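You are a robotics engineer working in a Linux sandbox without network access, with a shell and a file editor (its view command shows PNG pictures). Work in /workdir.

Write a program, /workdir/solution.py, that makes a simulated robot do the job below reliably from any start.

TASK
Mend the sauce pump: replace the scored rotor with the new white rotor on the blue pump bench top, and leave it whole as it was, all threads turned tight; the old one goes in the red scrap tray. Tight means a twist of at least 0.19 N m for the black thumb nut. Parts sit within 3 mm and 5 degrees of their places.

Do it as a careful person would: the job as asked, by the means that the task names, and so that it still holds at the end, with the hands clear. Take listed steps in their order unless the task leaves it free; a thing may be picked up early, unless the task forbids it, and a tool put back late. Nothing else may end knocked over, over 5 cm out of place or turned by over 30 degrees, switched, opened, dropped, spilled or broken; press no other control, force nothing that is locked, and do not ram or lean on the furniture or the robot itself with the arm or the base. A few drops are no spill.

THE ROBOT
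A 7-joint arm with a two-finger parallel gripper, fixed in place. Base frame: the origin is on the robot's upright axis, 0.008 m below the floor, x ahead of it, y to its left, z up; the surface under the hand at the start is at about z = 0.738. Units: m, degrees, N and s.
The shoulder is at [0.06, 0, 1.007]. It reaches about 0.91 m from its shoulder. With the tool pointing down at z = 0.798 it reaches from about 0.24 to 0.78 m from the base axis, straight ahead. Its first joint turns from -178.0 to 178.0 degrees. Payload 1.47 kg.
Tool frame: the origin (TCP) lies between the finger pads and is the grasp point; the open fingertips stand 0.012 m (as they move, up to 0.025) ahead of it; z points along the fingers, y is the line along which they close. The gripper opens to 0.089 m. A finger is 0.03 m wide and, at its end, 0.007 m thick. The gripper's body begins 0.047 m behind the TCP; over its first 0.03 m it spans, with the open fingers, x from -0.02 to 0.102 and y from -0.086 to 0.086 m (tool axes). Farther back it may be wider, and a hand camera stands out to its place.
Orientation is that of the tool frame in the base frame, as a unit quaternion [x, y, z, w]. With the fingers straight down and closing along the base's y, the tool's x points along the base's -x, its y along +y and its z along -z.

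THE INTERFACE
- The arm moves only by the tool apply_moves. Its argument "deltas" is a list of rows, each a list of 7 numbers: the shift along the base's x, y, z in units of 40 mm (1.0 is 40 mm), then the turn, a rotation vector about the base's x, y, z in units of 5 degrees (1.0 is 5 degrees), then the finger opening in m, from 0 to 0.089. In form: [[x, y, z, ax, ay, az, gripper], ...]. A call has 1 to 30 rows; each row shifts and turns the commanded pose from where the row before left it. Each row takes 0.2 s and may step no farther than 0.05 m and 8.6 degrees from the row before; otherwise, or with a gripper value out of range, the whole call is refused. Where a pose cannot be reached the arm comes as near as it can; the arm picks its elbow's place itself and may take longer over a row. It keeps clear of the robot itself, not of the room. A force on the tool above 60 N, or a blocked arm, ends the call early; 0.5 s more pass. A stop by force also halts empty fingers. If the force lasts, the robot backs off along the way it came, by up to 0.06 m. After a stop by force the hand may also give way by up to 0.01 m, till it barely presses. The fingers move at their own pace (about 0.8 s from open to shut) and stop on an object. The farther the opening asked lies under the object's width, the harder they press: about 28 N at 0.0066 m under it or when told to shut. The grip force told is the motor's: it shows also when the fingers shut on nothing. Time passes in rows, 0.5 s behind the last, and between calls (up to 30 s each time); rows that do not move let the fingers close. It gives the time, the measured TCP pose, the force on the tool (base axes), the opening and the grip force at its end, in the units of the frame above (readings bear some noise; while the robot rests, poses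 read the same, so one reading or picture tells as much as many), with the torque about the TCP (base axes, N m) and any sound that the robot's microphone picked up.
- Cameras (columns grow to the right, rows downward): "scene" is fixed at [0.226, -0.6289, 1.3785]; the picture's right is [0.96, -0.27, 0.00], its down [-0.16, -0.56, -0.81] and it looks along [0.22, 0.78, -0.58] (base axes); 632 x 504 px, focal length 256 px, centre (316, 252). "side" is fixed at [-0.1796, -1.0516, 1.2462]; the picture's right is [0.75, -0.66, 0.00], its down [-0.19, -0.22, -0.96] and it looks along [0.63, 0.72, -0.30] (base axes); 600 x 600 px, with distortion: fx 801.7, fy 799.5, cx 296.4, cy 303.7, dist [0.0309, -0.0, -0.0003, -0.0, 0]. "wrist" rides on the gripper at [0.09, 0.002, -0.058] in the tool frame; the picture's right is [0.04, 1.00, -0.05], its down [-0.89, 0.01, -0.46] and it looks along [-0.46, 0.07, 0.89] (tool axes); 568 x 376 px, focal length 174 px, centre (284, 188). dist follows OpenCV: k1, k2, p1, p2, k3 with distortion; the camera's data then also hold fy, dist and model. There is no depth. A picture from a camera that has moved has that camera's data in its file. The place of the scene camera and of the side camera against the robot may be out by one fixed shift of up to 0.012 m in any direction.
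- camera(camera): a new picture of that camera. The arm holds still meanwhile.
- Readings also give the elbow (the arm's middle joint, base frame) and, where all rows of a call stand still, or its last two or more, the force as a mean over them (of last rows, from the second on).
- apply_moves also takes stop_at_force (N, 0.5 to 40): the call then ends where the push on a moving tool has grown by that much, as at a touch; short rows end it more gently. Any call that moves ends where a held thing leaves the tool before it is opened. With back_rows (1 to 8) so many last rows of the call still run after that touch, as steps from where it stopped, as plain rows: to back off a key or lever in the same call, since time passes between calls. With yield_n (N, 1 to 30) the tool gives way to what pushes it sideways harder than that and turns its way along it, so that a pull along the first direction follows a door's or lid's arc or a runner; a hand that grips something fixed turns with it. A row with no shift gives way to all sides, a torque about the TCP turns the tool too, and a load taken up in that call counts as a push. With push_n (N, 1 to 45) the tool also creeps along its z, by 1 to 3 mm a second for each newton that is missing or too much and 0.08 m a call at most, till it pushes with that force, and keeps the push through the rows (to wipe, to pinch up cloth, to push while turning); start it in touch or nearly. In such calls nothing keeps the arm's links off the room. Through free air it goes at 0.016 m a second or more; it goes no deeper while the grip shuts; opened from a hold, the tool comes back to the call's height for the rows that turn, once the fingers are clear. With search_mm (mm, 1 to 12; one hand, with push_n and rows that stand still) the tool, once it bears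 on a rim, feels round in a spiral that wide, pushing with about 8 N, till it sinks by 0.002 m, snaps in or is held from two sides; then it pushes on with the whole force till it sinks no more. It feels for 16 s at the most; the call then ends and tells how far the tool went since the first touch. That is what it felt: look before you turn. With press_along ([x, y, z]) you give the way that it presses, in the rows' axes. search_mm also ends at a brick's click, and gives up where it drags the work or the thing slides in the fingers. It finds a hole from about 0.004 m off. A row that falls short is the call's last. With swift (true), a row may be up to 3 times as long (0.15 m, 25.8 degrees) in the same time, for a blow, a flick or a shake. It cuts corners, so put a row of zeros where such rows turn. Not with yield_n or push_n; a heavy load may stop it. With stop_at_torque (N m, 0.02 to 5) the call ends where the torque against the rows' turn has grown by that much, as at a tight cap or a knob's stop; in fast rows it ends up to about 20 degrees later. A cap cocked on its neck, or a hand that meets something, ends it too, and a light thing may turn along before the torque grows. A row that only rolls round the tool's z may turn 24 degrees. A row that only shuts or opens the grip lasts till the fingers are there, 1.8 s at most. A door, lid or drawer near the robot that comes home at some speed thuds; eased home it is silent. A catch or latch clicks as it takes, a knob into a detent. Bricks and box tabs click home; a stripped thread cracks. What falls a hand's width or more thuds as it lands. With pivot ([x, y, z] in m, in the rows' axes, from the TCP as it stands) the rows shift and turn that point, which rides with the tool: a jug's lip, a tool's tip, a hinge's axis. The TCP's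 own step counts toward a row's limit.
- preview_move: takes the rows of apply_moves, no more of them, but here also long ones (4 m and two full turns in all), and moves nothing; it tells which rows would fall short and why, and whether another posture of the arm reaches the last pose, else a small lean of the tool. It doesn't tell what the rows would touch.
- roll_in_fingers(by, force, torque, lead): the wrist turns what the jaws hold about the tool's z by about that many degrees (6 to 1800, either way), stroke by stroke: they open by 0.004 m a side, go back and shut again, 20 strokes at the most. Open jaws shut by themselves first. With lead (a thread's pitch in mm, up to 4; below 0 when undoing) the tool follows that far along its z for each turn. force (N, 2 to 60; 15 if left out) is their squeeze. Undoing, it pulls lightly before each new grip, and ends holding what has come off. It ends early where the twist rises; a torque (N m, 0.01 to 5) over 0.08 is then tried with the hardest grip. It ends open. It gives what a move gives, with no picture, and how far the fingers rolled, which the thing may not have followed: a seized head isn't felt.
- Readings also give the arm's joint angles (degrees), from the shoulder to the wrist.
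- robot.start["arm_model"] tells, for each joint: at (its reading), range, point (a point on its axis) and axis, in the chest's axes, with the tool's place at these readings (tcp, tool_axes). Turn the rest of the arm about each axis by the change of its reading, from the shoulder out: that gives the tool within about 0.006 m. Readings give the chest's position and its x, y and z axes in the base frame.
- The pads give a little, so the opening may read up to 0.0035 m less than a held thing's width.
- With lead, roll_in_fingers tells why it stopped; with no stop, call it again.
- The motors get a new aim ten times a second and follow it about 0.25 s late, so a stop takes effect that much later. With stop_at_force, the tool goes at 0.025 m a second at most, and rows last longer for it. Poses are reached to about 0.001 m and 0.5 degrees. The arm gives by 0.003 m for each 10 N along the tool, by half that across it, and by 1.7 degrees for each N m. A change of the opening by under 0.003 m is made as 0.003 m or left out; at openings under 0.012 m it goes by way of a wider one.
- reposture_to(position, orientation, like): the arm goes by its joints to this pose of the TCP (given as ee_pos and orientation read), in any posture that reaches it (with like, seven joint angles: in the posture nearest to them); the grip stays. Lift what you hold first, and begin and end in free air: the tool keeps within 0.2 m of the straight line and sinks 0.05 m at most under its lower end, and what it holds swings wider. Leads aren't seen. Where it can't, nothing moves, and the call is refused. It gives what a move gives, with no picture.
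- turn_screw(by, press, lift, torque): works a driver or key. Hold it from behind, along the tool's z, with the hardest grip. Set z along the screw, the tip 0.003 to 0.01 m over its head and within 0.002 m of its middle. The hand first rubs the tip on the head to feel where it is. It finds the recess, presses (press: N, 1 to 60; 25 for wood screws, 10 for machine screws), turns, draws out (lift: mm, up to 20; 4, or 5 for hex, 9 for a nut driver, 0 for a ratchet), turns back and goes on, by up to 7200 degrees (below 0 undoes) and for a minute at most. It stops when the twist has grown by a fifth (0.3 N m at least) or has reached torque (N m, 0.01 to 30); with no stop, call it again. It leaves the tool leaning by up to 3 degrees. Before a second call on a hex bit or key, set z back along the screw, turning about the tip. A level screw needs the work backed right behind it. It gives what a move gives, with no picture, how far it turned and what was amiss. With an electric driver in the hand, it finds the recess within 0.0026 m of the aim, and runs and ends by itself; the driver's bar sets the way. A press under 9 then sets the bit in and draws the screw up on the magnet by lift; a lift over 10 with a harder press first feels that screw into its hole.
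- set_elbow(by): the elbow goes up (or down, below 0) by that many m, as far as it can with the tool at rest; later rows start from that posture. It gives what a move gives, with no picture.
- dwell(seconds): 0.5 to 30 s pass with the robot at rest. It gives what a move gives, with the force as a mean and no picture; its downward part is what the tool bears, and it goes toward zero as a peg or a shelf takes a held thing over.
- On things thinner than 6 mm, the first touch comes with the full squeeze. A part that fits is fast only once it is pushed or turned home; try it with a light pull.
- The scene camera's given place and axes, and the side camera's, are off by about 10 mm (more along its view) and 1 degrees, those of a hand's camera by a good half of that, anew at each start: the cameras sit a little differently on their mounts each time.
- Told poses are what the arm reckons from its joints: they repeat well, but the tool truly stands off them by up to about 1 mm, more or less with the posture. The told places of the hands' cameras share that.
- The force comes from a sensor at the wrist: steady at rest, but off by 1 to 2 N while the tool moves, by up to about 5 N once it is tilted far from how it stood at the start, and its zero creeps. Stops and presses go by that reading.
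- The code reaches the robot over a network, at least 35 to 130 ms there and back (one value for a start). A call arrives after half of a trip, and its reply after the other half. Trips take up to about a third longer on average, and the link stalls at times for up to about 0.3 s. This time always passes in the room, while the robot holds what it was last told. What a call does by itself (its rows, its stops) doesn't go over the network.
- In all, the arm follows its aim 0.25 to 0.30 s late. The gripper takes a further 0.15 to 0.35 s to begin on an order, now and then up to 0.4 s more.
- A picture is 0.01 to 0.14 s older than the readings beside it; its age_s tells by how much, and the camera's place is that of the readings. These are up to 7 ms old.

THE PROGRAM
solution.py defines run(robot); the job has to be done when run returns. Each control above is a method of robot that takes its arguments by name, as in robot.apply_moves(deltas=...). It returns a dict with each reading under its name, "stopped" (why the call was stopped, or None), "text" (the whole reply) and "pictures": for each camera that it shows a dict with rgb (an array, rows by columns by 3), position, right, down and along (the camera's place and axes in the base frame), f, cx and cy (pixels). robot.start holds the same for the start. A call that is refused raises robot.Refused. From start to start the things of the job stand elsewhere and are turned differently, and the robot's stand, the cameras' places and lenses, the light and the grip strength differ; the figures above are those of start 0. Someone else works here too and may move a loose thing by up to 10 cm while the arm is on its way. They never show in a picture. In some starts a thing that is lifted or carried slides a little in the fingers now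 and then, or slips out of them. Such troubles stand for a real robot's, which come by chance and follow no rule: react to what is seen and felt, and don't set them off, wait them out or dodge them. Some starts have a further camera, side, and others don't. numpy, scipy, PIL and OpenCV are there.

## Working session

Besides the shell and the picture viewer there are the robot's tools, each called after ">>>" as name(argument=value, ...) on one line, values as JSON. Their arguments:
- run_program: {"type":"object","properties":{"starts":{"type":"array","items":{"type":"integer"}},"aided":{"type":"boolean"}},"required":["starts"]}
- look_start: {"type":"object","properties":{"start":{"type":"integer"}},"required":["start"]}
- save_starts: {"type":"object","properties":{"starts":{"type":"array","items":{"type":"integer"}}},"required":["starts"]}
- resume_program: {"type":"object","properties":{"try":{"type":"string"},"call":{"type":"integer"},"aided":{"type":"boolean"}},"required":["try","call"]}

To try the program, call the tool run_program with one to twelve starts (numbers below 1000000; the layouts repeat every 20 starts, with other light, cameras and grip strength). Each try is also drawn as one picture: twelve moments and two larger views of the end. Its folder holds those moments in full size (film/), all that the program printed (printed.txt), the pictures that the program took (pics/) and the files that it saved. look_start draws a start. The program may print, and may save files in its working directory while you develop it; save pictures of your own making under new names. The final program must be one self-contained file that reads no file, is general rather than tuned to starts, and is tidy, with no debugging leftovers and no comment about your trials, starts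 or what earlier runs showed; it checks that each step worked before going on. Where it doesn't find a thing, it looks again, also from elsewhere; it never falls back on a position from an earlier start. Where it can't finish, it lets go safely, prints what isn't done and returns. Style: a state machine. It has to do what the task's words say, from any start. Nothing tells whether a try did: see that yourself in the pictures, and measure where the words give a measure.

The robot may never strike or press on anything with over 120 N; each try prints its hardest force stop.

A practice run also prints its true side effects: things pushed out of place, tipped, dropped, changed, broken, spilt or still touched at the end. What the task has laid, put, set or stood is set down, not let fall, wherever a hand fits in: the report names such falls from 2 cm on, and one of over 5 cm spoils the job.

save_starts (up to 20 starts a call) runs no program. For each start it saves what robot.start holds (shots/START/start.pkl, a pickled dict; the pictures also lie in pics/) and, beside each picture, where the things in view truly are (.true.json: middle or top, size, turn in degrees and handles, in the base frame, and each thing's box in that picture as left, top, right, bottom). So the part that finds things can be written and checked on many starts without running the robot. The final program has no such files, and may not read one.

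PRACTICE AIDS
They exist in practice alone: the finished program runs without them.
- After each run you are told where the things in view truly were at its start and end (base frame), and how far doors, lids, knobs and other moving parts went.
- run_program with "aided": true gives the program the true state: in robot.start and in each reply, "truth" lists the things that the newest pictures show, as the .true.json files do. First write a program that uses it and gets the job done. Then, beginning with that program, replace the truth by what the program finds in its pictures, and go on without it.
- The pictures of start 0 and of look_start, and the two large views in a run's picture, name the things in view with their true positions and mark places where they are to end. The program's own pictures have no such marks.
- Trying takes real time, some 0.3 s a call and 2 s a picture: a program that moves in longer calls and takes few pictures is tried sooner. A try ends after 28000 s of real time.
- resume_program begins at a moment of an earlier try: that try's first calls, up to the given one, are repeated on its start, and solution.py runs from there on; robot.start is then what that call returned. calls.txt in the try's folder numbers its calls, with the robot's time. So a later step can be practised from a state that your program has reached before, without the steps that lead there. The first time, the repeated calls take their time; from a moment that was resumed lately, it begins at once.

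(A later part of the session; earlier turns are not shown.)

```bash
cd /workdir/src && cat g_job.py; cat dev.py
```

```text
# ---------------------------------------------------------------- the job

SHAFT = 0.023  # from the middle of the pump to each shaft
ROTOR_TOP, CAP_TOP, COVER_TOP, NUT_TOP = 0.096, 0.111, 0.1165, 0.1195  # over the bench
PITCH, THREAD = 0.00125, 0.008  # a nut leaves its stud within this height over its seat
STROKE = 120  # the wrist rolls between plus and minus this
TIGHT = 0.19


class State(Enum):
    FIND_PUMP = "find the pump"
    MEASURE = "measure the pump"
    SURVEY = "look over the bench"
    UNSCREW = "take the thumb nuts off"
    LIFT_COVER = "take the cover off"
    INSPECT = "tell which rotor is scored"
    PULL_CAPS = "pull the red caps off"
    SCRAP_OLD = "put the scored rotor in the scrap tray"
    FIT_ROTORS = "fit the new rotor"
    FIT_CAPS = "press the red caps on"
    FIT_COVER = "put the cover back"
    START_NUTS = "start the thumb nuts on their studs"
    TIGHTEN_NUTS = "turn the thumb nuts tight"
    CHECK = "check the finished job"
    RECOVER = "get over a failed step"
    DONE = "done"


class Job(Hand):
    """The state machine: each state does what is left of its step, checks it and names the next state."""

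    def __init__(self, robot):
        super().__init__(robot)
        self.pump, self.views = None, []
        self.nuts, self.caps, self.rotors = [], [], []
        self.cover = self.old = self.new = self.in_the_way = None
        self.step = State.FIND_PUMP  # the step at hand, to which a recovery returns

    def on_pump(self, along, height, turned=0.0):
        return upright(self.pump.carry(np.array([along, 0, height])), self.pump.yaw + turned)

    # -- finding and measuring

    def find_pump(self):
        arm = self.arm
        scene = View(self.robot.camera(camera="scene")["pictures"]["scene"])
        grid = level_grid(at_height(arm.shoulder, self.bench), 0.75, 0.01)
        colours, shown = scene.colours(grid)
        blue = is_blue(colours) & shown & (np.linalg.norm((grid - arm.shoulder)[..., :2], axis=-1) < 0.75)
        middle = arm.azimuth(grid[blue].mean(0)) if blue.sum() > 50 else arm.azimuth(arm.position)
        arm.go(self.level(arm.aim, 0.36), grip=arm.WIDE)
        for turned, wrist in ((0, 0), (-25, 60), (25, -60), (-55, 0), (55, 0)):
            place = self.level(arm.shoulder + 0.5 * heading(np.clip(middle + turned, -130, 130)), 0.36)
            arm.go(place, arm.yaw_for(place, 0), arm.outward(place, 25), step=0.04, rest=1)
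            self.views = [self.look()]
            pump = find_pump(self.views[0], self.level(place, NUT_TOP), 0.5)
            if pump and arm.radius(pump.top) < 0.75:
                self.bench = np.clip(pump.top[2] - NUT_TOP, BENCH_GUESS - 0.015, BENCH_GUESS + 0.015)
                self.views.append(self.look_down(pump.top, 0.33, wrist))
                self.pump = find_pump(self.views[1], pump.top, 0.14)
                if self.pump:
                    return State.MEASURE
                self.rise(0.36)
        raise Trouble("the pump is nowhere to be seen")

    def measure(self):
        """Calibrates the camera on the thumb nuts, and the heights by touching the cover."""
        pump = self.pump
        if wrap(pump.yaw - self.arm.azimuth(pump.top)) > 0:
            pump = upright(pump.top, pump.yaw + 180)
        views = self.views[1:]
        for turned, along, height in ((0, STUD, 0.19), (0, 0, 0.20), (0, -STUD, 0.19), (-90, 0, 0.20),
                                      (180, -STUD, 0.19), (180, 0, 0.20), (180, STUD, 0.19)):
            self.travel(pump.carry(np.array([along, 0, 0])), pump.yaw + turned, height, grip=self.arm.WIDE, rest=2)
            views.append(self.look())
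        found = calibrate(views, pump)
        if not found:
            self.step = State.FIND_PUMP
            raise Trouble("the thumb nuts could not be measured")
        mount, middle, nuts = found
        self.bench = min(nut.top[2] for nut in nuts) - NUT_TOP
        self.travel(middle.top, self.easier(middle.top, middle.yaw), 0.19, grip=0.0)
        error = self.feel(self.level(middle.top, COVER_TOP), 0.025)
        self.bench += error
        log("MEASURE", self.bench, error, [nut.top for nut in nuts], middle.yaw)
        self.mount = mount + np.pad(error * UP @ views[0].told_axes, (0, 3))
        log("MOUNT", self.mount.tolist())
        self.pump = upright(self.level(middle.top, 0), middle.yaw)
        self.views = self.views[:1] + views
        self.nuts = [part_of(NUT, self.on_pump(side * STUD, NUT_TOP)) for side in (-1, 1)]
        self.caps = [part_of(CAP, self.on_pump(side * SHAFT, CAP_TOP)) for side in (-1, 1)]
        self.cover = part_of(COVER, self.on_pump(0, COVER_TOP))
        self.new = part_of(ROTOR)
        self.parts = self.nuts + self.caps + [self.cover, self.new]
        return State.SURVEY

    def survey(self):
        """Maps the bench, and finds the tray and the new rotor before anything is taken apart."""
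        views = [self.look_down(self.pump.carry(np.array([along, -0.06, 0])), 0.38) for along in (-0.2, 0.2)]
        for view in self.views:
            view.remount(self.mount)
        self.map = BenchMap(self.pump, self.views + views)
        np.savez("map.npz", bare=self.map.bare, fixed=self.map.fixed, inland=self.map.inland); log("DEV")
        if not any(self.spot(view, self.new, self.pump.top, 0.55) for view in views[::-1]):
            self.locate(self.new)
        if not any(self.spot_tray(view, self.pump.top, 0.5) for view in views[::-1]):
            self.locate_tray()
        return State.UNSCREW

    def spot_tray(self, view, centre, reach):
        trays = find(view, TRAY, self.level(centre, TRAY.height), reach)
        self.tray = trays[0] if trays else self.tray
        return bool(trays)

    def locate_tray(self):
        """Finds the scrap tray; gives the picture that shows it."""
        centres = [self.pump.carry(np.array([along, -0.06, 0])) for along in (0.2, 0.4, -0.2, -0.4)]
        looks = [(self.tray.top, wrist) for wrist in (0, 70) if self.tray] + [(centre, 0) for centre in centres]
        for centre, wrist in looks:
            view = self.look_down(centre, 0.32, wrist)
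            if self.spot_tray(view, centre, 0.3):
                return view
        raise Trouble("the scrap tray is nowhere to be seen")

    def tray_is_there(self, view):
        """Whether the tray still stands where it was seen: red inside its rim, and not outside."""
        (inner, inner_shown), (outer, outer_shown) = (
            view.colours(self.tray.carry(TRAY.points + offset * TRAY.normals)[None]) for offset in (-0.010, 0.015))
        log("TRAY", (~is_warm(inner) & inner_shown).sum() + (is_red(outer) & outer_shown).sum())
        return (~is_warm(inner) & inner_shown).sum() + (is_red(outer) & outer_shown).sum() < 11

    def is_scrapped(self):
        """Whether the brown rotor shows inside the tray."""
        view = self.locate_tray()
        inside = level_grid(np.zeros(3), 0.07, 0.002)[:, 9:-9]
        colours, shown = view.colours(self.tray.carry(inside))
        area = ndimage.binary_opening(is_brown(colours) & shown, iterations=2).sum() * 0.002 ** 2
        log("SCRAPPED", area)
        return area > 0.0008

    # -- the thumb nuts on their studs

    def see_lift(self, nut, wrist):
        """How high a nut stands over its seat, as seen from just above it."""
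        arm, position = self.arm, nut.seat.top + (nut.above + 0.038) * UP
        for turned in (wrist, 0, -wrist):
            self.travel(position, arm.yaw_for(position, turned), grip=nut.room)
            arm.go(position, rest=2)
            seen = fit_height(self.look(), NUT, nut.seat, (0, 0.003, 0.006))
            log("NUT", round((seen.top[2] - nut.seat.top[2]) * 1000, 2), round(seen.match, 2))
            if seen.match > 0.5:
                return seen.top[2] - nut.seat.top[2]
        raise Trouble("a thumb nut is not to be seen on its stud")

    def regrip(self, nut, wrist, lift):
        """Takes a nut anew where it stands on its stud, with the wrist rolled to an angle."""
        arm, top = self.arm, nut.seat.top + np.clip(lift, 0.0005, THREAD) * UP
        self.held, arm.grip = None, nut.room - 0.004
        arm.send(arm.still(1) + arm.rolling(arm.wrist - wrist))
        if arm.shift(top + nut.above * UP - arm.aim, step=0.005, stop_at_force=8):
            raise Trouble("the fingers met something on the way to a thumb nut")
        self.close_on(nut, upright(top))

    def is_threaded(self):
        """Pulls lightly at the held nut; a free one stays lifted."""
        return self.arm.shift(0.008 * UP, step=0.002, stop_at_force=4)

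    def take_nut_off(self, nut):
        arm, lift = self.arm, self.see_lift(nut, STROKE)
        for _ in range(18):
            self.regrip(nut, STROKE, lift)
            turn = arm.wrist + STROKE
            lift += PITCH * turn / 360
            arm.send(arm.rolling(turn, PITCH * turn / 360) + arm.still(1))
            if lift > THREAD / 2:
                nut.seated = nut.tight = False
                nut.seated = self.is_threaded()
                if not nut.seated:
                    return self.park()
        raise Trouble("a thumb nut does not come off its stud")

    def withstands_twist(self, nut, lift):
        """Turns the held nut on in small steps; tells whether it is tight."""
        arm, twists = self.arm, []
        if arm.wrist > 50:
            self.regrip(nut, 0, lift)
        while len(twists) < 10 and sum(twist > 2 * TIGHT for twist in twists) < 3:
            arm.send(arm.rolling(-6, step=3))
            twists.append(arm.reading["torque"][2])
        log("TWIST", twists)
        return sum(twist > 1.2 * TIGHT for twist in twists) >= 3

    # -- taking apart

    def unscrew(self):
        for nut in self.nuts:
            if nut.seated:
                self.take_nut_off(nut)
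                return State.UNSCREW
        return State.LIFT_COVER

    def lift_cover(self):
        if self.cover.seated:
            self.take_out(self.cover)
            self.park()
        return State.INSPECT

    def inspect(self):
        """The scored rotor is the brown one; its lobes show beside its cap."""
        lobes = np.array([(x, y, 0) for x in (-0.029, -0.022, 0.022, 0.029) for y in (-0.006, 0, 0.006)])
        shares = Counter()
        for turned in (0, 180):
            yaw = self.pump.yaw + turned
            self.travel(self.pump.top + 0.06 * heading(yaw), yaw, 0.19, grip=self.arm.WIDE, rest=2)
            view = self.look()
            for side, angle in product((-1, 1), (0, 90)):
                colours, shown = view.colours(self.on_pump(side * SHAFT, ROTOR_TOP, angle).carry(lobes)[None])
                shares[side, angle] += (is_brown(colours) & shown).mean() / 2
        (side, angle), share = shares.most_common(1)[0]
        log("INSPECT", side, angle, share, {k: round(float(v), 2) for k, v in shares.items()})
        if share < 0.4:
            raise Trouble("neither rotor looks scored")
        self.old = part_of(SCORED, self.on_pump(side * SHAFT, ROTOR_TOP, angle))
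        self.new.seat = self.old.seat
        sound = part_of(ROTOR, self.on_pump(-side * SHAFT, ROTOR_TOP, angle + 90))
        self.in_the_way = sound if angle else None
        self.rotors = [self.new, sound]
        self.parts += [self.old, sound]
        return State.PULL_CAPS

    def pull_caps(self):
        for cap in self.caps:
            if cap.seated:
                self.take_out(cap)
                self.park()
                return State.PULL_CAPS
        return State.SCRAP_OLD

    def tray_pose(self):
        """The place for the held rotor in the tray that is easiest on the hand."""
        arm, options = self.arm, []
        crowding = self.map.crowding([thing for thing in self.others(self.old) if thing[0] is not TRAY])
        for turned, x, y in product(range(0, 360, 90), (0, -0.02, 0.02), (0, -0.01, 0.01)):
            pose = upright(self.tray.carry(np.array([x, y * (turned % 180 == 0), 0.004])), self.tray.yaw + turned)
            position, yaw, _ = self.tool_for(pose)
            cost = (crowding(position, tool_axes(yaw), self.old.room) + 100 * np.hypot(x, y) + turned % 180 / 30
                    + 2000 * max(arm.radius(position) - 0.70, 0) + (arm.wrist_for(position, yaw) / 100) ** 4)
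            options.append((cost, pose))
        return min(options, key=lambda option: option[0])[1]

    def scrap_old(self):
        old = self.old
        if old.seated and self.in_the_way and self.in_the_way.seated:
            self.take_out(self.in_the_way)
            self.park()
        if old.seated:
            self.locate_tray()
            self.take_out(old)
        elif self.is_scrapped():
            return State.FIT_ROTORS
        else:
            self.pick_up(old)
        for _ in range(3):
            pose = self.tray_pose()
            if self.tray_is_there(self.hover(pose, 0.04)):
                self.set_down(pose, old.room)
                return State.SCRAP_OLD
            self.locate_tray()
        raise Trouble("the scrap tray is not where it was seen")

    # -- putting together

    def bring(self, part, height, yaw=None):
        """Fetches a part and holds it at a height over its seat; gives its pose once it is seated."""
        self.pick_up(part)
        pose = part.seat
        if yaw is not None:
            pose = upright(pose.top, yaw + self.held_pose().yaw - self.arm.yaw)
        self.hover(pose, height + 0.012)
        position, yaw, _ = self.tool_for(pose)
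        for rest in (2, 1):
            self.arm.go(position + height * UP, yaw, rest=rest)
        return pose

    def insert(self, pose, leeway):
        """Lowers the held part onto its seat and lets go; it feels for the way in if it stops too high."""
        part = self.held

        def is_down():
            log("INSERT", part.shape.name, ((self.held_pose().top - pose.top) * 1000).round(2))
            return self.held_pose().top[2] < pose.top[2] + leeway

        self.lower(self.tool_for(pose)[0][2] - 0.004, force=4.0, step=0.003)
        for searches_left in (2, 1, 0):
            if not is_down():
                self.see_hold()
            if is_down():
                part.pose, part.astray = pose, True
                return self.release(part.room)
            if searches_left:
                self.arm.send(self.arm.still(3), push_n=8, search_mm=3)
        part.upside_down = part.shape is CAP  # its two faces look alike
        raise Trouble(f"the {part.shape.name} does not go onto its seat")

    def shut_above(self, point):
        self.arm.go(point + (fingertip(0) + 0.012) * UP)
        self.arm.jaws(0.0)

    def count_seated(self, part):
        part.seated, part.astray, part.pose = True, False, part.seat
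        self.rise()

    def fit_rotors(self):
        for rotor in self.rotors:
            if not rotor.seated:
                self.insert(self.bring(rotor, 0.048, self.easier(rotor.seat.top, rotor.seat.yaw)), 0.003)
                self.count_seated(rotor)
        return State.FIT_CAPS

    def fit_caps(self):
        arm = self.arm
        cap = next((cap for cap in self.caps if not cap.seated), None)
        if cap is None:
            return State.FIT_COVER
        pose = self.bring(cap, 0.018, self.easier(cap.seat.top, cap.seat.yaw))
        arm.heard = ""
        self.insert(pose, 0.004)
        self.shut_above(pose.top)
        self.lower(pose.top[2] + fingertip(0) - 0.002)
        for push in (14, 24, 34, 45, 45):
            if "snap" not in arm.heard:
                arm.send(arm.still(5), push_n=push)
        proud = self.feel(pose.top, 0.006)
        log("CAPHOME", round(proud * 1000, 2), arm.heard)
        if "snap" not in arm.heard or proud > 0.002:
            raise Trouble("a red cap did not click home")
        self.count_seated(cap)
        return State.FIT_CAPS

    def fit_cover(self):
        if not self.cover.seated:
            pose = self.bring(self.cover, 0.022)
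            self.insert(pose, 0.005)
            self.shut_above(pose.top)
            proud = self.feel(pose.top)
            log("COVERHOME", round(proud * 1000, 2))
            if proud > 0.0012:
                raise Trouble("the cover does not lie flat on the pump")
            self.count_seated(self.cover)
        return State.START_NUTS

    def start_nuts(self):
        arm = self.arm
        nut = next((nut for nut in self.nuts if not nut.seated), None)
        if nut is None:
            return State.TIGHTEN_NUTS
        pose = self.bring(nut, 0.016, arm.yaw_for(nut.seat.top, -STROKE))
        for _ in range(4):
            self.lower(self.tool_for(pose)[0][2] + 0.003)
            log("NUTON", ((self.held_pose().top - pose.top) * 1000).round(2))
            arm.send(arm.rolling(arm.wrist - STROKE, step=12), push_n=4)
            if self.is_threaded():
                self.release(nut.room)
                self.count_seated(nut)
                return State.START_NUTS
            self.lower(self.tool_for(pose)[0][2] + 0.003)
            nut.pose, nut.astray = self.held_pose(), True
            self.regrip(nut, -STROKE, THREAD)
            nut.astray = False
        raise Trouble("a thumb nut does not catch its thread")

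    def tighten_nuts(self):
        arm = self.arm
        nut = next((nut for nut in self.nuts if not nut.tight), None)
        if nut is None:
            return State.CHECK
        lift = self.see_lift(nut, -STROKE)
        for _ in range(18):
            self.regrip(nut, -STROKE, lift)
            start, turn = arm.wrist, arm.wrist - STROKE
            rise = max(PITCH * turn / 360, -max(lift, 0))
            resisted = arm.send(arm.rolling(turn, rise, step=15), stop_at_torque=0.12)
            lift -= PITCH * (arm.wrist - start) / 360
            log("LIFT", round(lift * 1000, 2))
            if resisted and self.withstands_twist(nut, lift):
                nut.tight = True
                self.release(nut.room)
                return State.TIGHTEN_NUTS
        raise Trouble("a thumb nut does not get tight")

    def check(self):
        for nut in self.nuts:
            if self.see_lift(nut, 30) > 0.0015:
                print("A thumb nut has jammed short of the cover.")
                self.take_nut_off(nut)
                return State.START_NUTS
        return State.DONE if self.is_scrapped() else State.SCRAP_OLD

    # -- when a step fails

    def let_go(self):
        """Gets the hand empty and clear; a free part goes on the bench, a fast one stays where it is."""
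        arm, part = self.arm, self.held
        if part and not part.seated:
            if not arm.shift(0.03 * UP, step=0.004, stop_at_force=12):
                return self.park()
            part.pose, part.astray = self.held_pose(), True
        if part:
            self.release(part.room)
        if arm.aim[2] < self.bench + CARRY - 0.002:
            arm.shift(0.03 * UP, step=0.004, stop_at_force=20)
        self.rise()

    def recover(self):
        self.let_go()
        for part in self.parts:
            if part.seated or (part is self.old and part.astray and self.is_scrapped()):
                part.astray = False
            self.set_right(part)
        return self.step

    def give_up(self):
        for _ in range(3):
            with suppress(Trouble, self.robot.Refused):
                self.let_go()
                break
        steps = list(State)
        left = steps[steps.index(self.step):steps.index(State.RECOVER)]
        print("Not done: " + "; ".join(step.value for step in left) + ".")

    def work(self):
        state, visits, failures = self.step, Counter(), Counter()
        while state is not State.DONE:
            visits[state] += 1
            if state is not State.RECOVER:
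                self.step = state
            if visits[state] > 20 or failures[self.step] > 5:
                self.robot.camera(camera="scene"); log("DEV")
                return self.give_up()
            try:
                log("STATE", state.name)
                if state is not State.RECOVER:
                    self.rise()
                    self.arm.lift_elbow()
                state = getattr(self, state.name.lower())()
            except (Trouble, self.robot.Refused) as trouble:
                print(f"Could not {state.value}: {trouble}.")
                self.look(); log("DEV")
                failures[self.step] += 1
                state = State.RECOVER
        print("The pump is mended.")


def run(robot):
    Job(Spy(robot)).work()
# ---------------------------------------------------------------- DEV ONLY
import pickle as _pickle, builtins as _b, sys as _sys, time as _time
np.set_printoptions(suppress=True, linewidth=200)
_log = open('log.txt', 'w')
def log(*a):
    _log.write(' '.join(str(x) for x in a) + '\n'); _log.flush()
def print(*a):
    _b.print(*a); log('PRINT', *a)
def _where():
    f = _sys._getframe(2); names = []
    while f and len(names) < 5:
        if f.f_code.co_name not in ('apply_moves', 'send', 'run', '<module>', '_run', '<listcomp>'): names.append(f.f_code.co_name)
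        if f.f_code.co_name == 'run': break
        f = f.f_back
    return '<'.join(names[:4])
class Spy:
    def __init__(s, robot):
        s.r = robot; s.start = robot.start; s.Refused = robot.Refused; s.n = 0; s.calls = 0; s.last = robot.start; s.truth = robot.start.get('truth') or []
        s.all = {}
    def __getattr__(s, name):
        fn = getattr(s.r, name)
        def call(**k):
            rep = fn(**k); s.calls += 1
            w = _where()
            if name == 'camera':
                s.n += 1
                d = dict(rep['pictures'][k['camera']]); d['truth'] = rep.get('truth'); d['where'] = w; d['camera'] = k['camera']; d['call'] = s.calls
                for key in ('ee_pos', 'orientation', 'opening', 'clock'): d[key] = s.last.get(key)
                _pickle.dump(d, open(f'p_{s.n:03d}.pkl', 'wb'))
                s.truth = rep.get('truth') or []
                log(f'#{s.calls} PIC {s.n}', w)
            elif 'ee_pos' in rep:
                s.last = rep
                R = Rotation.from_quat(rep['orientation']).as_matrix(); y, l = yaw_and_lean(R)
                t = [x for x in rep['text'].split('\n') if not x.startswith(('chest', 'elbow', 'joints allow', 'orientation', 'joint angles', 'clock', 'ee_pos', 'force', 'torque', 'opening', 'gripper_f', 'mean force'))]
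                opt = {a: b for a, b in k.items() if a != 'deltas'}
                log(f'#{s.calls} t{rep["clock"]:.0f}', w, (np.array(rep['ee_pos']) * 1e3).round(1), 'F', np.round(rep.get('mean force', rep['force']), 1), 'Tz', rep['torque'][2],
                    'op %.1f/%.0f' % (rep['opening'] * 1e3, rep['gripper_force']), 'yaw %.1f lean %.1f J3 %.0f J7 %.0f' % (y, np.linalg.norm(l), rep['joint angles'][2], rep['joint angles'][6]), opt or '', ' | '.join(t)[:160])
            return rep
        return call
```

```bash
cd /workdir && cat mk.sh build.sh mkr.sh c.sh; cat src/a_head.py src/b_arm.py src/c_view.py src/e_bench.py; ls
```

```text
#!/bin/bash
cd /workdir; ./build.sh a_head.py b_arm.py c_view.py d_shapes.py e_bench.py dev.py f_hand.py g_job.py; date
#!/bin/bash
# usage: build.sh files...
cd /workdir/src; cat "$@" > ../solution.py; python -m py_compile ../solution.py && wc -l ../solution.py
#!/bin/bash
cd /workdir; ./build.sh a_head.py b_arm.py c_view.py d_shapes.py e_bench.py dev.py f_hand.py g_job.py x_rand.py; date
#!/bin/bash
sed 's/<unscrew//; s/<work//; s/Tz [-0-9.]* //; s/J3 [-0-9]* //; s/<set_right//; s/<recover//' | cut -c1-${1:-180}
"""Replaces the scored rotor of the sauce pump and closes the pump again.

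Lengths are in metres, angles in degrees, forces in newtons; positions are in the base frame.
"""
from collections import Counter
from contextlib import suppress
from dataclasses import dataclass, field, replace
from enum import Enum
from itertools import combinations, product

import cv2
import numpy as np
from scipy import ndimage
from scipy.optimize import least_squares
from scipy.spatial.transform import Rotation

UP = np.array([0.0, 0.0, 1.0])


# ---------------------------------------------------------------- geometry

def wrap(angle, period=360.0):
    return (angle + period / 2) % period - period / 2


def heading(angle):
    """Level unit vector that points along an angle."""
    return np.array([np.cos(np.radians(angle)), np.sin(np.radians(angle)), 0.0])


def bearing(vector):
    return float(np.degrees(np.arctan2(vector[1], vector[0])))


def span(vector):
    """Level length of a vector."""
    return float(np.hypot(vector[0], vector[1]))


def at_height(point, z):
    return np.array([point[0], point[1], z], float)


def turn_matrix(vector):
    return Rotation.from_rotvec(np.asarray(vector, float), degrees=True).as_matrix()


def turn_vector(matrix):
    return Rotation.from_matrix(matrix).as_rotvec(degrees=True)


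def tool_axes(yaw, lean=(0.0, 0.0, 0.0)):
    """Tool pointing down, with its camera behind it as seen along yaw, then leaned by a level turn."""
    return turn_matrix(lean) @ np.column_stack([-heading(yaw), heading(yaw + 90), -UP])


def pitched(yaw, pitch):
    """The lean about the line along which the fingers close; above zero it raises the camera."""
    return heading(yaw + 90) * pitch


def yaw_and_lean(axes):
    sine = np.cross(-UP, axes[:, 2])
    size = np.linalg.norm(sine)
    lean = sine / size * np.degrees(np.arcsin(min(size, 1.0))) if size > 1e-9 else np.zeros(3)
    return bearing(-(turn_matrix(-lean) @ axes)[:, 0]), lean


def fingertip(opening):
    """How far the fingertips stand ahead of the TCP; the fingers swing on links as they close."""
    return np.sqrt(0.055 ** 2 - (opening / 2 - 0.009) ** 2) - 0.030


# ---------------------------------------------------------------- the arm

class Trouble(Exception):
    """A step did not work; it may be tried again."""


class Arm:
    """Turns goals into rows and keeps track of the commanded pose. It calls watch after each move."""

    WIDE = 0.089
    REACH = 0.638  # from the shoulder to the wrist, a little short of stretched
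    GIVE = 0.0003  # along the tool, for each newton

    def __init__(self, robot, watch):
        self.robot, self.watch = robot, watch
        self.reading = robot.dwell(seconds=0.5)
        chest = np.array(self.reading["chest position"])
        self.shoulder = chest + np.array(self.reading["chest axes"]).T @ robot.start["arm_model"]["point"][0]
        self.grip = min(self.opening, self.WIDE)
        self.heard = ""
        self.aim, self.aim_axes = self.position, self.axes

    @property
    def position(self):
        return np.array(self.reading["ee_pos"])

    @property
    def axes(self):
        return Rotation.from_quat(self.reading["orientation"]).as_matrix()

    @property
    def yaw(self):
        return yaw_and_lean(self.axes)[0]

    @property
    def opening(self):
        return self.reading["opening"]

    @property
    def force(self):
        return np.array(self.reading.get("mean force", self.reading["force"]))

    @property
    def wrist(self):
        """Roll of the hand against the arm's plane; at 0 the camera is on the far side."""
        joint = self.reading["joint angles"][6]
        return joint + wrap(self.wrist_for(self.position, self.yaw) - joint)

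    def azimuth(self, point):
        return bearing(point - self.shoulder)

    def radius(self, point):
        return span(point - self.shoulder)

    def wrist_for(self, point, yaw):
        return wrap(self.azimuth(point) + 180 - yaw)

    def yaw_for(self, point, wrist):
        return wrap(self.azimuth(point) + 180 - wrist)

    def outward(self, point, angle):
        """The lean that points the fingers away from the robot by an angle."""
        return heading(self.azimuth(point) - 90) * angle

    def reaches(self, point, angle):
        """Whether the TCP gets to a point with the fingers leaning outward by an angle."""
        sine, cosine = np.sin(np.radians(angle)), np.cos(np.radians(angle))
        out = self.radius(point) - 0.247 * sine - 0.076 * cosine
        up = point[2] - self.shoulder[2] + 0.247 * cosine - 0.076 * sine
        return np.hypot(out, up) <= self.REACH

    def lean_to_reach(self, point):
        """The least outward lean with which the TCP gets to a point; none where no lean helps."""
        return self.outward(point, next((angle for angle in range(31) if self.reaches(point, angle)), 0))

    def send(self, rows, **options):
        """Runs rows of (shift, turn, opening); tells whether a touch or the like ended them."""
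        for first in range(0, len(rows), 30):
            part = rows[first:first + 30]
            deltas = [[*map(float, np.divide(shift, 0.04)), *map(float, np.divide(turn, 5.0)), float(opening)]
                      for shift, turn, opening in part]
            self.reading = self.robot.apply_moves(deltas=deltas, **options)
            self.heard += str(self.reading.get("heard", ""))
            stopped = bool(self.reading["stopped"])
            for shift, turn, _ in part:
                self.aim, self.aim_axes = self.aim + shift, turn_matrix(turn) @ self.aim_axes
            if stopped:
                self.aim, self.aim_axes = self.position, self.axes
            elif "push_n" in options:
                self.aim, self.aim_axes = self.position - self.GIVE * self.force[2] * UP, self.axes
            elif np.linalg.norm(self.force) < 2.5:
                self.aim = self.aim + 0.4 * (self.position - self.aim)
                self.aim_axes = turn_matrix(0.4 * turn_vector(self.axes @ self.aim_axes.T)) @ self.aim_axes
            self.watch()
            if stopped and not options:
                raise Trouble("the arm met something on its way")
            if stopped:
                return True
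        return False

    def still(self, count):
        return [(np.zeros(3), np.zeros(3), self.grip)] * count

    def go(self, point, yaw=None, lean=np.zeros(3), grip=None, step=0.03, rest=0, **options):
        """Moves the TCP to a point, round the robot's axis and without unwinding the wrist.

        The tool ends upright unless a lean is given or needed to reach the point.
        """
        from_yaw, from_lean = yaw_and_lean(self.aim_axes)
        if span(lean) < 0.1:
            lean = self.lean_to_reach(point)
        if grip is not None:
            self.grip = grip
        swing = wrap(self.azimuth(point) - self.azimuth(self.aim))
        turn = 0.0 if yaw is None else wrap(yaw - from_yaw)
        wrist = self.wrist + swing - turn
        if abs(wrist) > 180:
            turn += wrist - wrap(wrist)
        length = np.linalg.norm(point - self.aim) * (1 + abs(swing) / 360)
        count = int(np.ceil(max(1, length / step, np.hypot(turn, np.linalg.norm(lean - from_lean)) / 7.5)))
        rows, last, last_axes = [], self.aim, self.aim_axes
        for share in np.arange(1, count + 1) / count:
            radius = self.radius(self.aim) + share * (self.radius(point) - self.radius(self.aim))
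            place = at_height(self.shoulder + radius * heading(self.azimuth(self.aim) + share * swing),
                              self.aim[2] + share * (point[2] - self.aim[2]))
            axes = tool_axes(from_yaw + share * turn, from_lean + share * (lean - from_lean))
            rows.append((place - last, turn_vector(axes @ last_axes.T), self.grip))
            last, last_axes = place, axes
        return self.send(rows + self.still(rest), **options)

    def shift(self, by, step=0.03, rest=0, **options):
        """Moves the TCP along a straight line, keeping the tool's orientation."""
        count = int(np.ceil(max(1, np.linalg.norm(by) / step)))
        return self.send([(np.divide(by, count), np.zeros(3), self.grip)] * count + self.still(rest), **options)

    def rolling(self, by, rise=0.0, step=22.0):
        """Rows that roll the hand, anticlockwise as seen from above."""
        count = int(np.ceil(max(1, abs(by) / step)))
        return [(UP * rise / count, -self.aim_axes[:, 2] * by / count, self.grip)] * count

    def lift_elbow(self):
        """Brings back an elbow that has drifted to the side."""
        if abs(self.reading["joint angles"][2]) > 20:
            self.reading = self.robot.set_elbow(by=0.3)
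            self.aim, self.aim_axes = self.position, self.axes

    def jaws(self, opening, rest=2):
        self.grip = opening
        self.send(self.still(rest))


# ---------------------------------------------------------------- pictures

def hand_boxes(opening):
    """The camera, body, fingers and knuckles as boxes: (low corner, high corner) in the tool frame."""
    half, tip = opening / 2, fingertip(opening)
    boxes = [((0.040, -0.030, -0.140), (0.120, 0.030, -0.045)),
             ((-0.040, -0.062, -0.200), (0.040, 0.062, -0.075)),
             ((-0.025, -0.050, -0.075), (0.030, 0.050, -0.046))]
    for side in (-1, 1):
        for width, thick, top, bottom in ((0.016, 0.008, tip - 0.020, tip), (0.016, 0.013, tip - 0.045, tip - 0.020),
                                          (0.016, 0.026, tip - 0.065, tip - 0.045), (0.020, 0.042, -0.110, tip - 0.065)):
            inner, outer = sorted((side * half, side * (half + thick)))
            boxes.append(((-width, inner, top), (width, outer, bottom)))
    return boxes


def box_corners(low, high):
    return np.array([[x, y, z] for x in (low[0], high[0]) for y in (low[1], high[1]) for z in (low[2], high[2])])


def evened(rgb):
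    """Takes a picture's exposure, and half of its colour cast, out by the blue of the bench."""
    bench = rgb[(rgb[..., 2] > 1.3 * rgb[..., 0] + 4) & (rgb[..., 1] > rgb[..., 0])]
    if len(bench) < 3000:
        return rgb
    gain = np.array([65, 100, 135], np.float32) / np.maximum(np.median(bench, axis=0), 1)
    return rgb * np.sqrt(gain * gain[1])


class View:
    """A picture with its camera's pose. The mount is a correction of that pose: a shift and a turn."""

    def __init__(self, picture, mount=np.zeros(6), hand=None):
        self.rgb = evened(picture["rgb"].astype(np.float32))
        self.focal, self.centre = picture["f"], np.array([picture["cx"], picture["cy"]]) - 0.5
        self.told_place = np.array(picture["position"], float)
        self.told_axes = np.column_stack([picture["right"], picture["down"], picture["along"]])
        self.remount(mount)
        self.clear = np.ones(self.rgb.shape[:2], np.float32)
        if hand is not None:
            self.hide_hand(*hand)

    def remount(self, mount):
        self.place = self.told_place + self.told_axes @ mount[:3]
        self.axes = self.told_axes @ turn_matrix(mount[3:])

    def hide_hand(self, position, axes, opening):
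        for box in hand_boxes(opening)[2:]:
            pixels = self.project(position + box_corners(*box) @ axes.T)
            cv2.fillConvexPoly(self.clear, cv2.convexHull(np.clip(pixels, -5000, 5000).astype(np.int32)), 0.0)

    def project(self, points):
        local = (points - self.place) @ self.axes
        return local[..., :2] / np.maximum(local[..., 2:], 1e-3) * self.focal + self.centre

    def on_level(self, pixels, z):
        """Where the rays through pixels meet the level plane at height z."""
        flat = (np.asarray(pixels, float) - self.centre) / self.focal
        rays = np.concatenate([flat, np.ones_like(flat[..., :1])], -1) @ self.axes.T
        return self.place + rays * (z - self.place[2]) / np.minimum(rays[..., 2:], -1e-3)

    @staticmethod
    def sample(image, pixels):
        grid = pixels.reshape(-1, pixels.shape[-2], 2).astype(np.float32)
        return cv2.remap(image, grid, None, cv2.INTER_LINEAR).reshape(pixels.shape[:-1] + image.shape[2:])

    def colours(self, points):
        """The colours seen at points, and which of these points are in plain view."""
        pixels = self.project(points)
        return self.sample(self.rgb, pixels), self.sample(self.clear, pixels) > 0.99


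def level_grid(centre, reach, step):
    """Points of a level square round a centre; x grows along the first index."""
    ticks = np.arange(-reach, reach + step / 2, step)
    x, y = np.meshgrid(ticks, ticks, indexing="ij")
    return centre + np.stack([x, y, np.zeros_like(x)], -1)


# ---------------------------------------------------------------- the bench

@dataclass(eq=False)
class Part:
    """A loose part: how it is gripped, where it belongs and where it was last seen."""
    shape: Shape
    width: float  # what the opening reads when it is held
    room: float  # the opening that leaves it free, in the pump
    above: float  # height of the TCP over its top when it is held
    draw: float = 0.03  # how far it has to be lifted to be free
    pull: float = 12.0  # and the most force that this may take
    seat: Pose = None
    pose: Pose = None
    seated: bool = False  # on its seat, shaft or stud
    tight: bool = False
    astray: bool = False  # it is somewhere near its pose, in any stance
    upside_down: bool = False


GRIPS = {NUT: (0.0293, 0.044, 0.0095, 0.015, 5), LYING[NUT]: (0.0293, 0.044, 0.0013),
         CAP: (0.0256, 0.042, 0.0130, 0.025, 40), LYING[CAP]: (0.0256, 0.042, 0.0035),
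         ROTOR: (0.0289, 0.039, 0.0100, 0.040, 12), LYING[ROTOR]: (0.0660, 0.077, -0.006),
         SCORED: (0.0289, 0.039, 0.0100, 0.040, 12), LYING[SCORED]: (0.0660, 0.077, -0.006),
         COVER: (0.0348, 0.054, 0.0125, 0.022, 16)}


def part_of(shape, seat=None):
    return Part(shape, *GRIPS[shape], seat=seat, pose=seat, seated=seat is not None)


class BenchMap:
    """Where the bench top is bare, and how high things stand on it."""

    STEP, REACH = 0.005, 0.6

    def __init__(self, pump, views):
        self.pump = pump
        self.grid = level_grid(pump.top, self.REACH, self.STEP)
        pictures = [view.colours(self.grid) for view in views]
        blue, red, grey = (np.any([test(colours) & shown for colours, shown in pictures], axis=0)
                           for test in (is_blue, is_red, is_grey))
        along, behind, _ = np.moveaxis((self.grid - pump.top) @ pump.axes, -1, 0)
        x, y = np.abs(along), np.abs(behind)
        self.bare = ndimage.binary_opening(blue, iterations=2) & ~((x < 0.10) & (y < 0.08))
        patches = ndimage.label(self.bare)[0]
        top = np.zeros(blue.shape, np.uint8)
        cells = np.argwhere(patches == np.bincount(patches[self.bare], minlength=1).argmax())
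        cv2.fillConvexPoly(top, cv2.convexHull(cells[:, ::-1].astype(np.int32)), 1)
        self.inland = ndimage.distance_transform_edt(top) * self.STEP
        floor = (self.inland < 0.015) & (behind < 0)
        tall = ndimage.binary_opening(grey & ~(blue | floor | ((x < 0.11) & (y < 0.09)))
                                      & ~ndimage.binary_opening(red, iterations=6), iterations=8)
        self.fixed = np.select([(x < 0.10) & (y < np.minimum(0.047, 0.075 - 0.55 * x)), (x < 0.018) & (y < 0.074),
                                (x < 0.075) & (y < 0.055), (x < 0.09) & (y < 0.065), tall],
                               [0.123, 0.100, 0.060, 0.012, 0.270], 0.0)

    def cells(self, points):
        index = np.rint((points[..., :2] - self.grid[0, 0, :2]) / self.STEP).astype(int)
        return tuple(np.moveaxis(np.clip(index, 0, len(self.grid) - 1), -1, 0))

    def block(self, point, radius):
        self.bare &= np.linalg.norm((self.grid - point)[..., :2], axis=-1) > radius

    def heights(self, things):
        """The heights over the bench with some things, given as (shape, pose), standing on it."""
        heights = self.fixed.copy()
        for shape, pose in things:
            mask = np.zeros(heights.shape, np.uint8)
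            rows, columns = self.cells(pose.carry(shape.points))
            cv2.fillConvexPoly(mask, cv2.convexHull(np.column_stack([columns, rows]).astype(np.int32)), 1)
            heights = np.maximum(heights, mask * (pose.top[2] - self.pump.top[2]))
        return heights

    def crowding(self, things):
        """A function that tells how much the hand in a pose would hit, or come close to, anything."""
        heights = self.heights(things)
        layers = [(ndimage.maximum_filter(heights, size), weight) for size, weight in ((1, 100), (3, 10), (7, 1))]

        def cost(position, axes, opening):
            soles = np.array([[x, y, high[2]] for low, high in hand_boxes(opening)
                              for x in np.linspace(low[0], high[0], 5) for y in np.linspace(low[1], high[1], 4)])
            points = position + soles @ axes.T
            room = points[:, 2] - self.pump.top[2]
            return sum(weight * (layer[self.cells(points)] > np.maximum(room - 0.003, 0)).sum()
                       for layer, weight in layers)

        return cost

    def free_spots(self, shape, yaw, things, near):
        """Places on the bare bench with room all round a part, as (cost, place), the best first.

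        Good places are near a point and far from the bench's edge, the more so for parts that can roll.
        """
        gaps = np.minimum(ndimage.distance_transform_edt(self.bare),
                          ndimage.distance_transform_edt(self.heights(things) == 0)) * self.STEP
        spots = self.grid[::2, ::2].reshape(-1, 3)
        footprint = np.vstack([shape.points[::4], shape.points[::4] * [1, 0, 0]]) @ turn_matrix(yaw * UP).T
        gap = gaps[self.cells(spots[:, None] + footprint)].min(1)
        cost = (np.linalg.norm(spots - at_height(near, self.pump.top[2]), axis=1) + 8 * np.maximum(0.06 - gap, 0)
                + 2 * np.maximum((0.14 if shape.symmetry else 0.20) - self.inland[self.cells(spots)], 0))
        return [(cost[index], spots[index]) for index in np.argsort(cost) if gap[index] > 0.025]


M.pkl
__pycache__
build.sh
c.sh
dev
drops.py
ed.py
good1.py
lab.py
mk.sh
mkr.sh
mont.py
pics
pk.py
runs
sh.py
shots
solution.py
src
src_v1
src_v2
start0
t0.py
t1.py
t10.py
t11.py
t12.py
t13.py
t14.py
t15.py
t16.py
t17.py
t18.py
t19.py
t2.py
t20.py
t3.py
t4.py
t5.py
t6.py
t7.py
t8.py
t9.py
v
```

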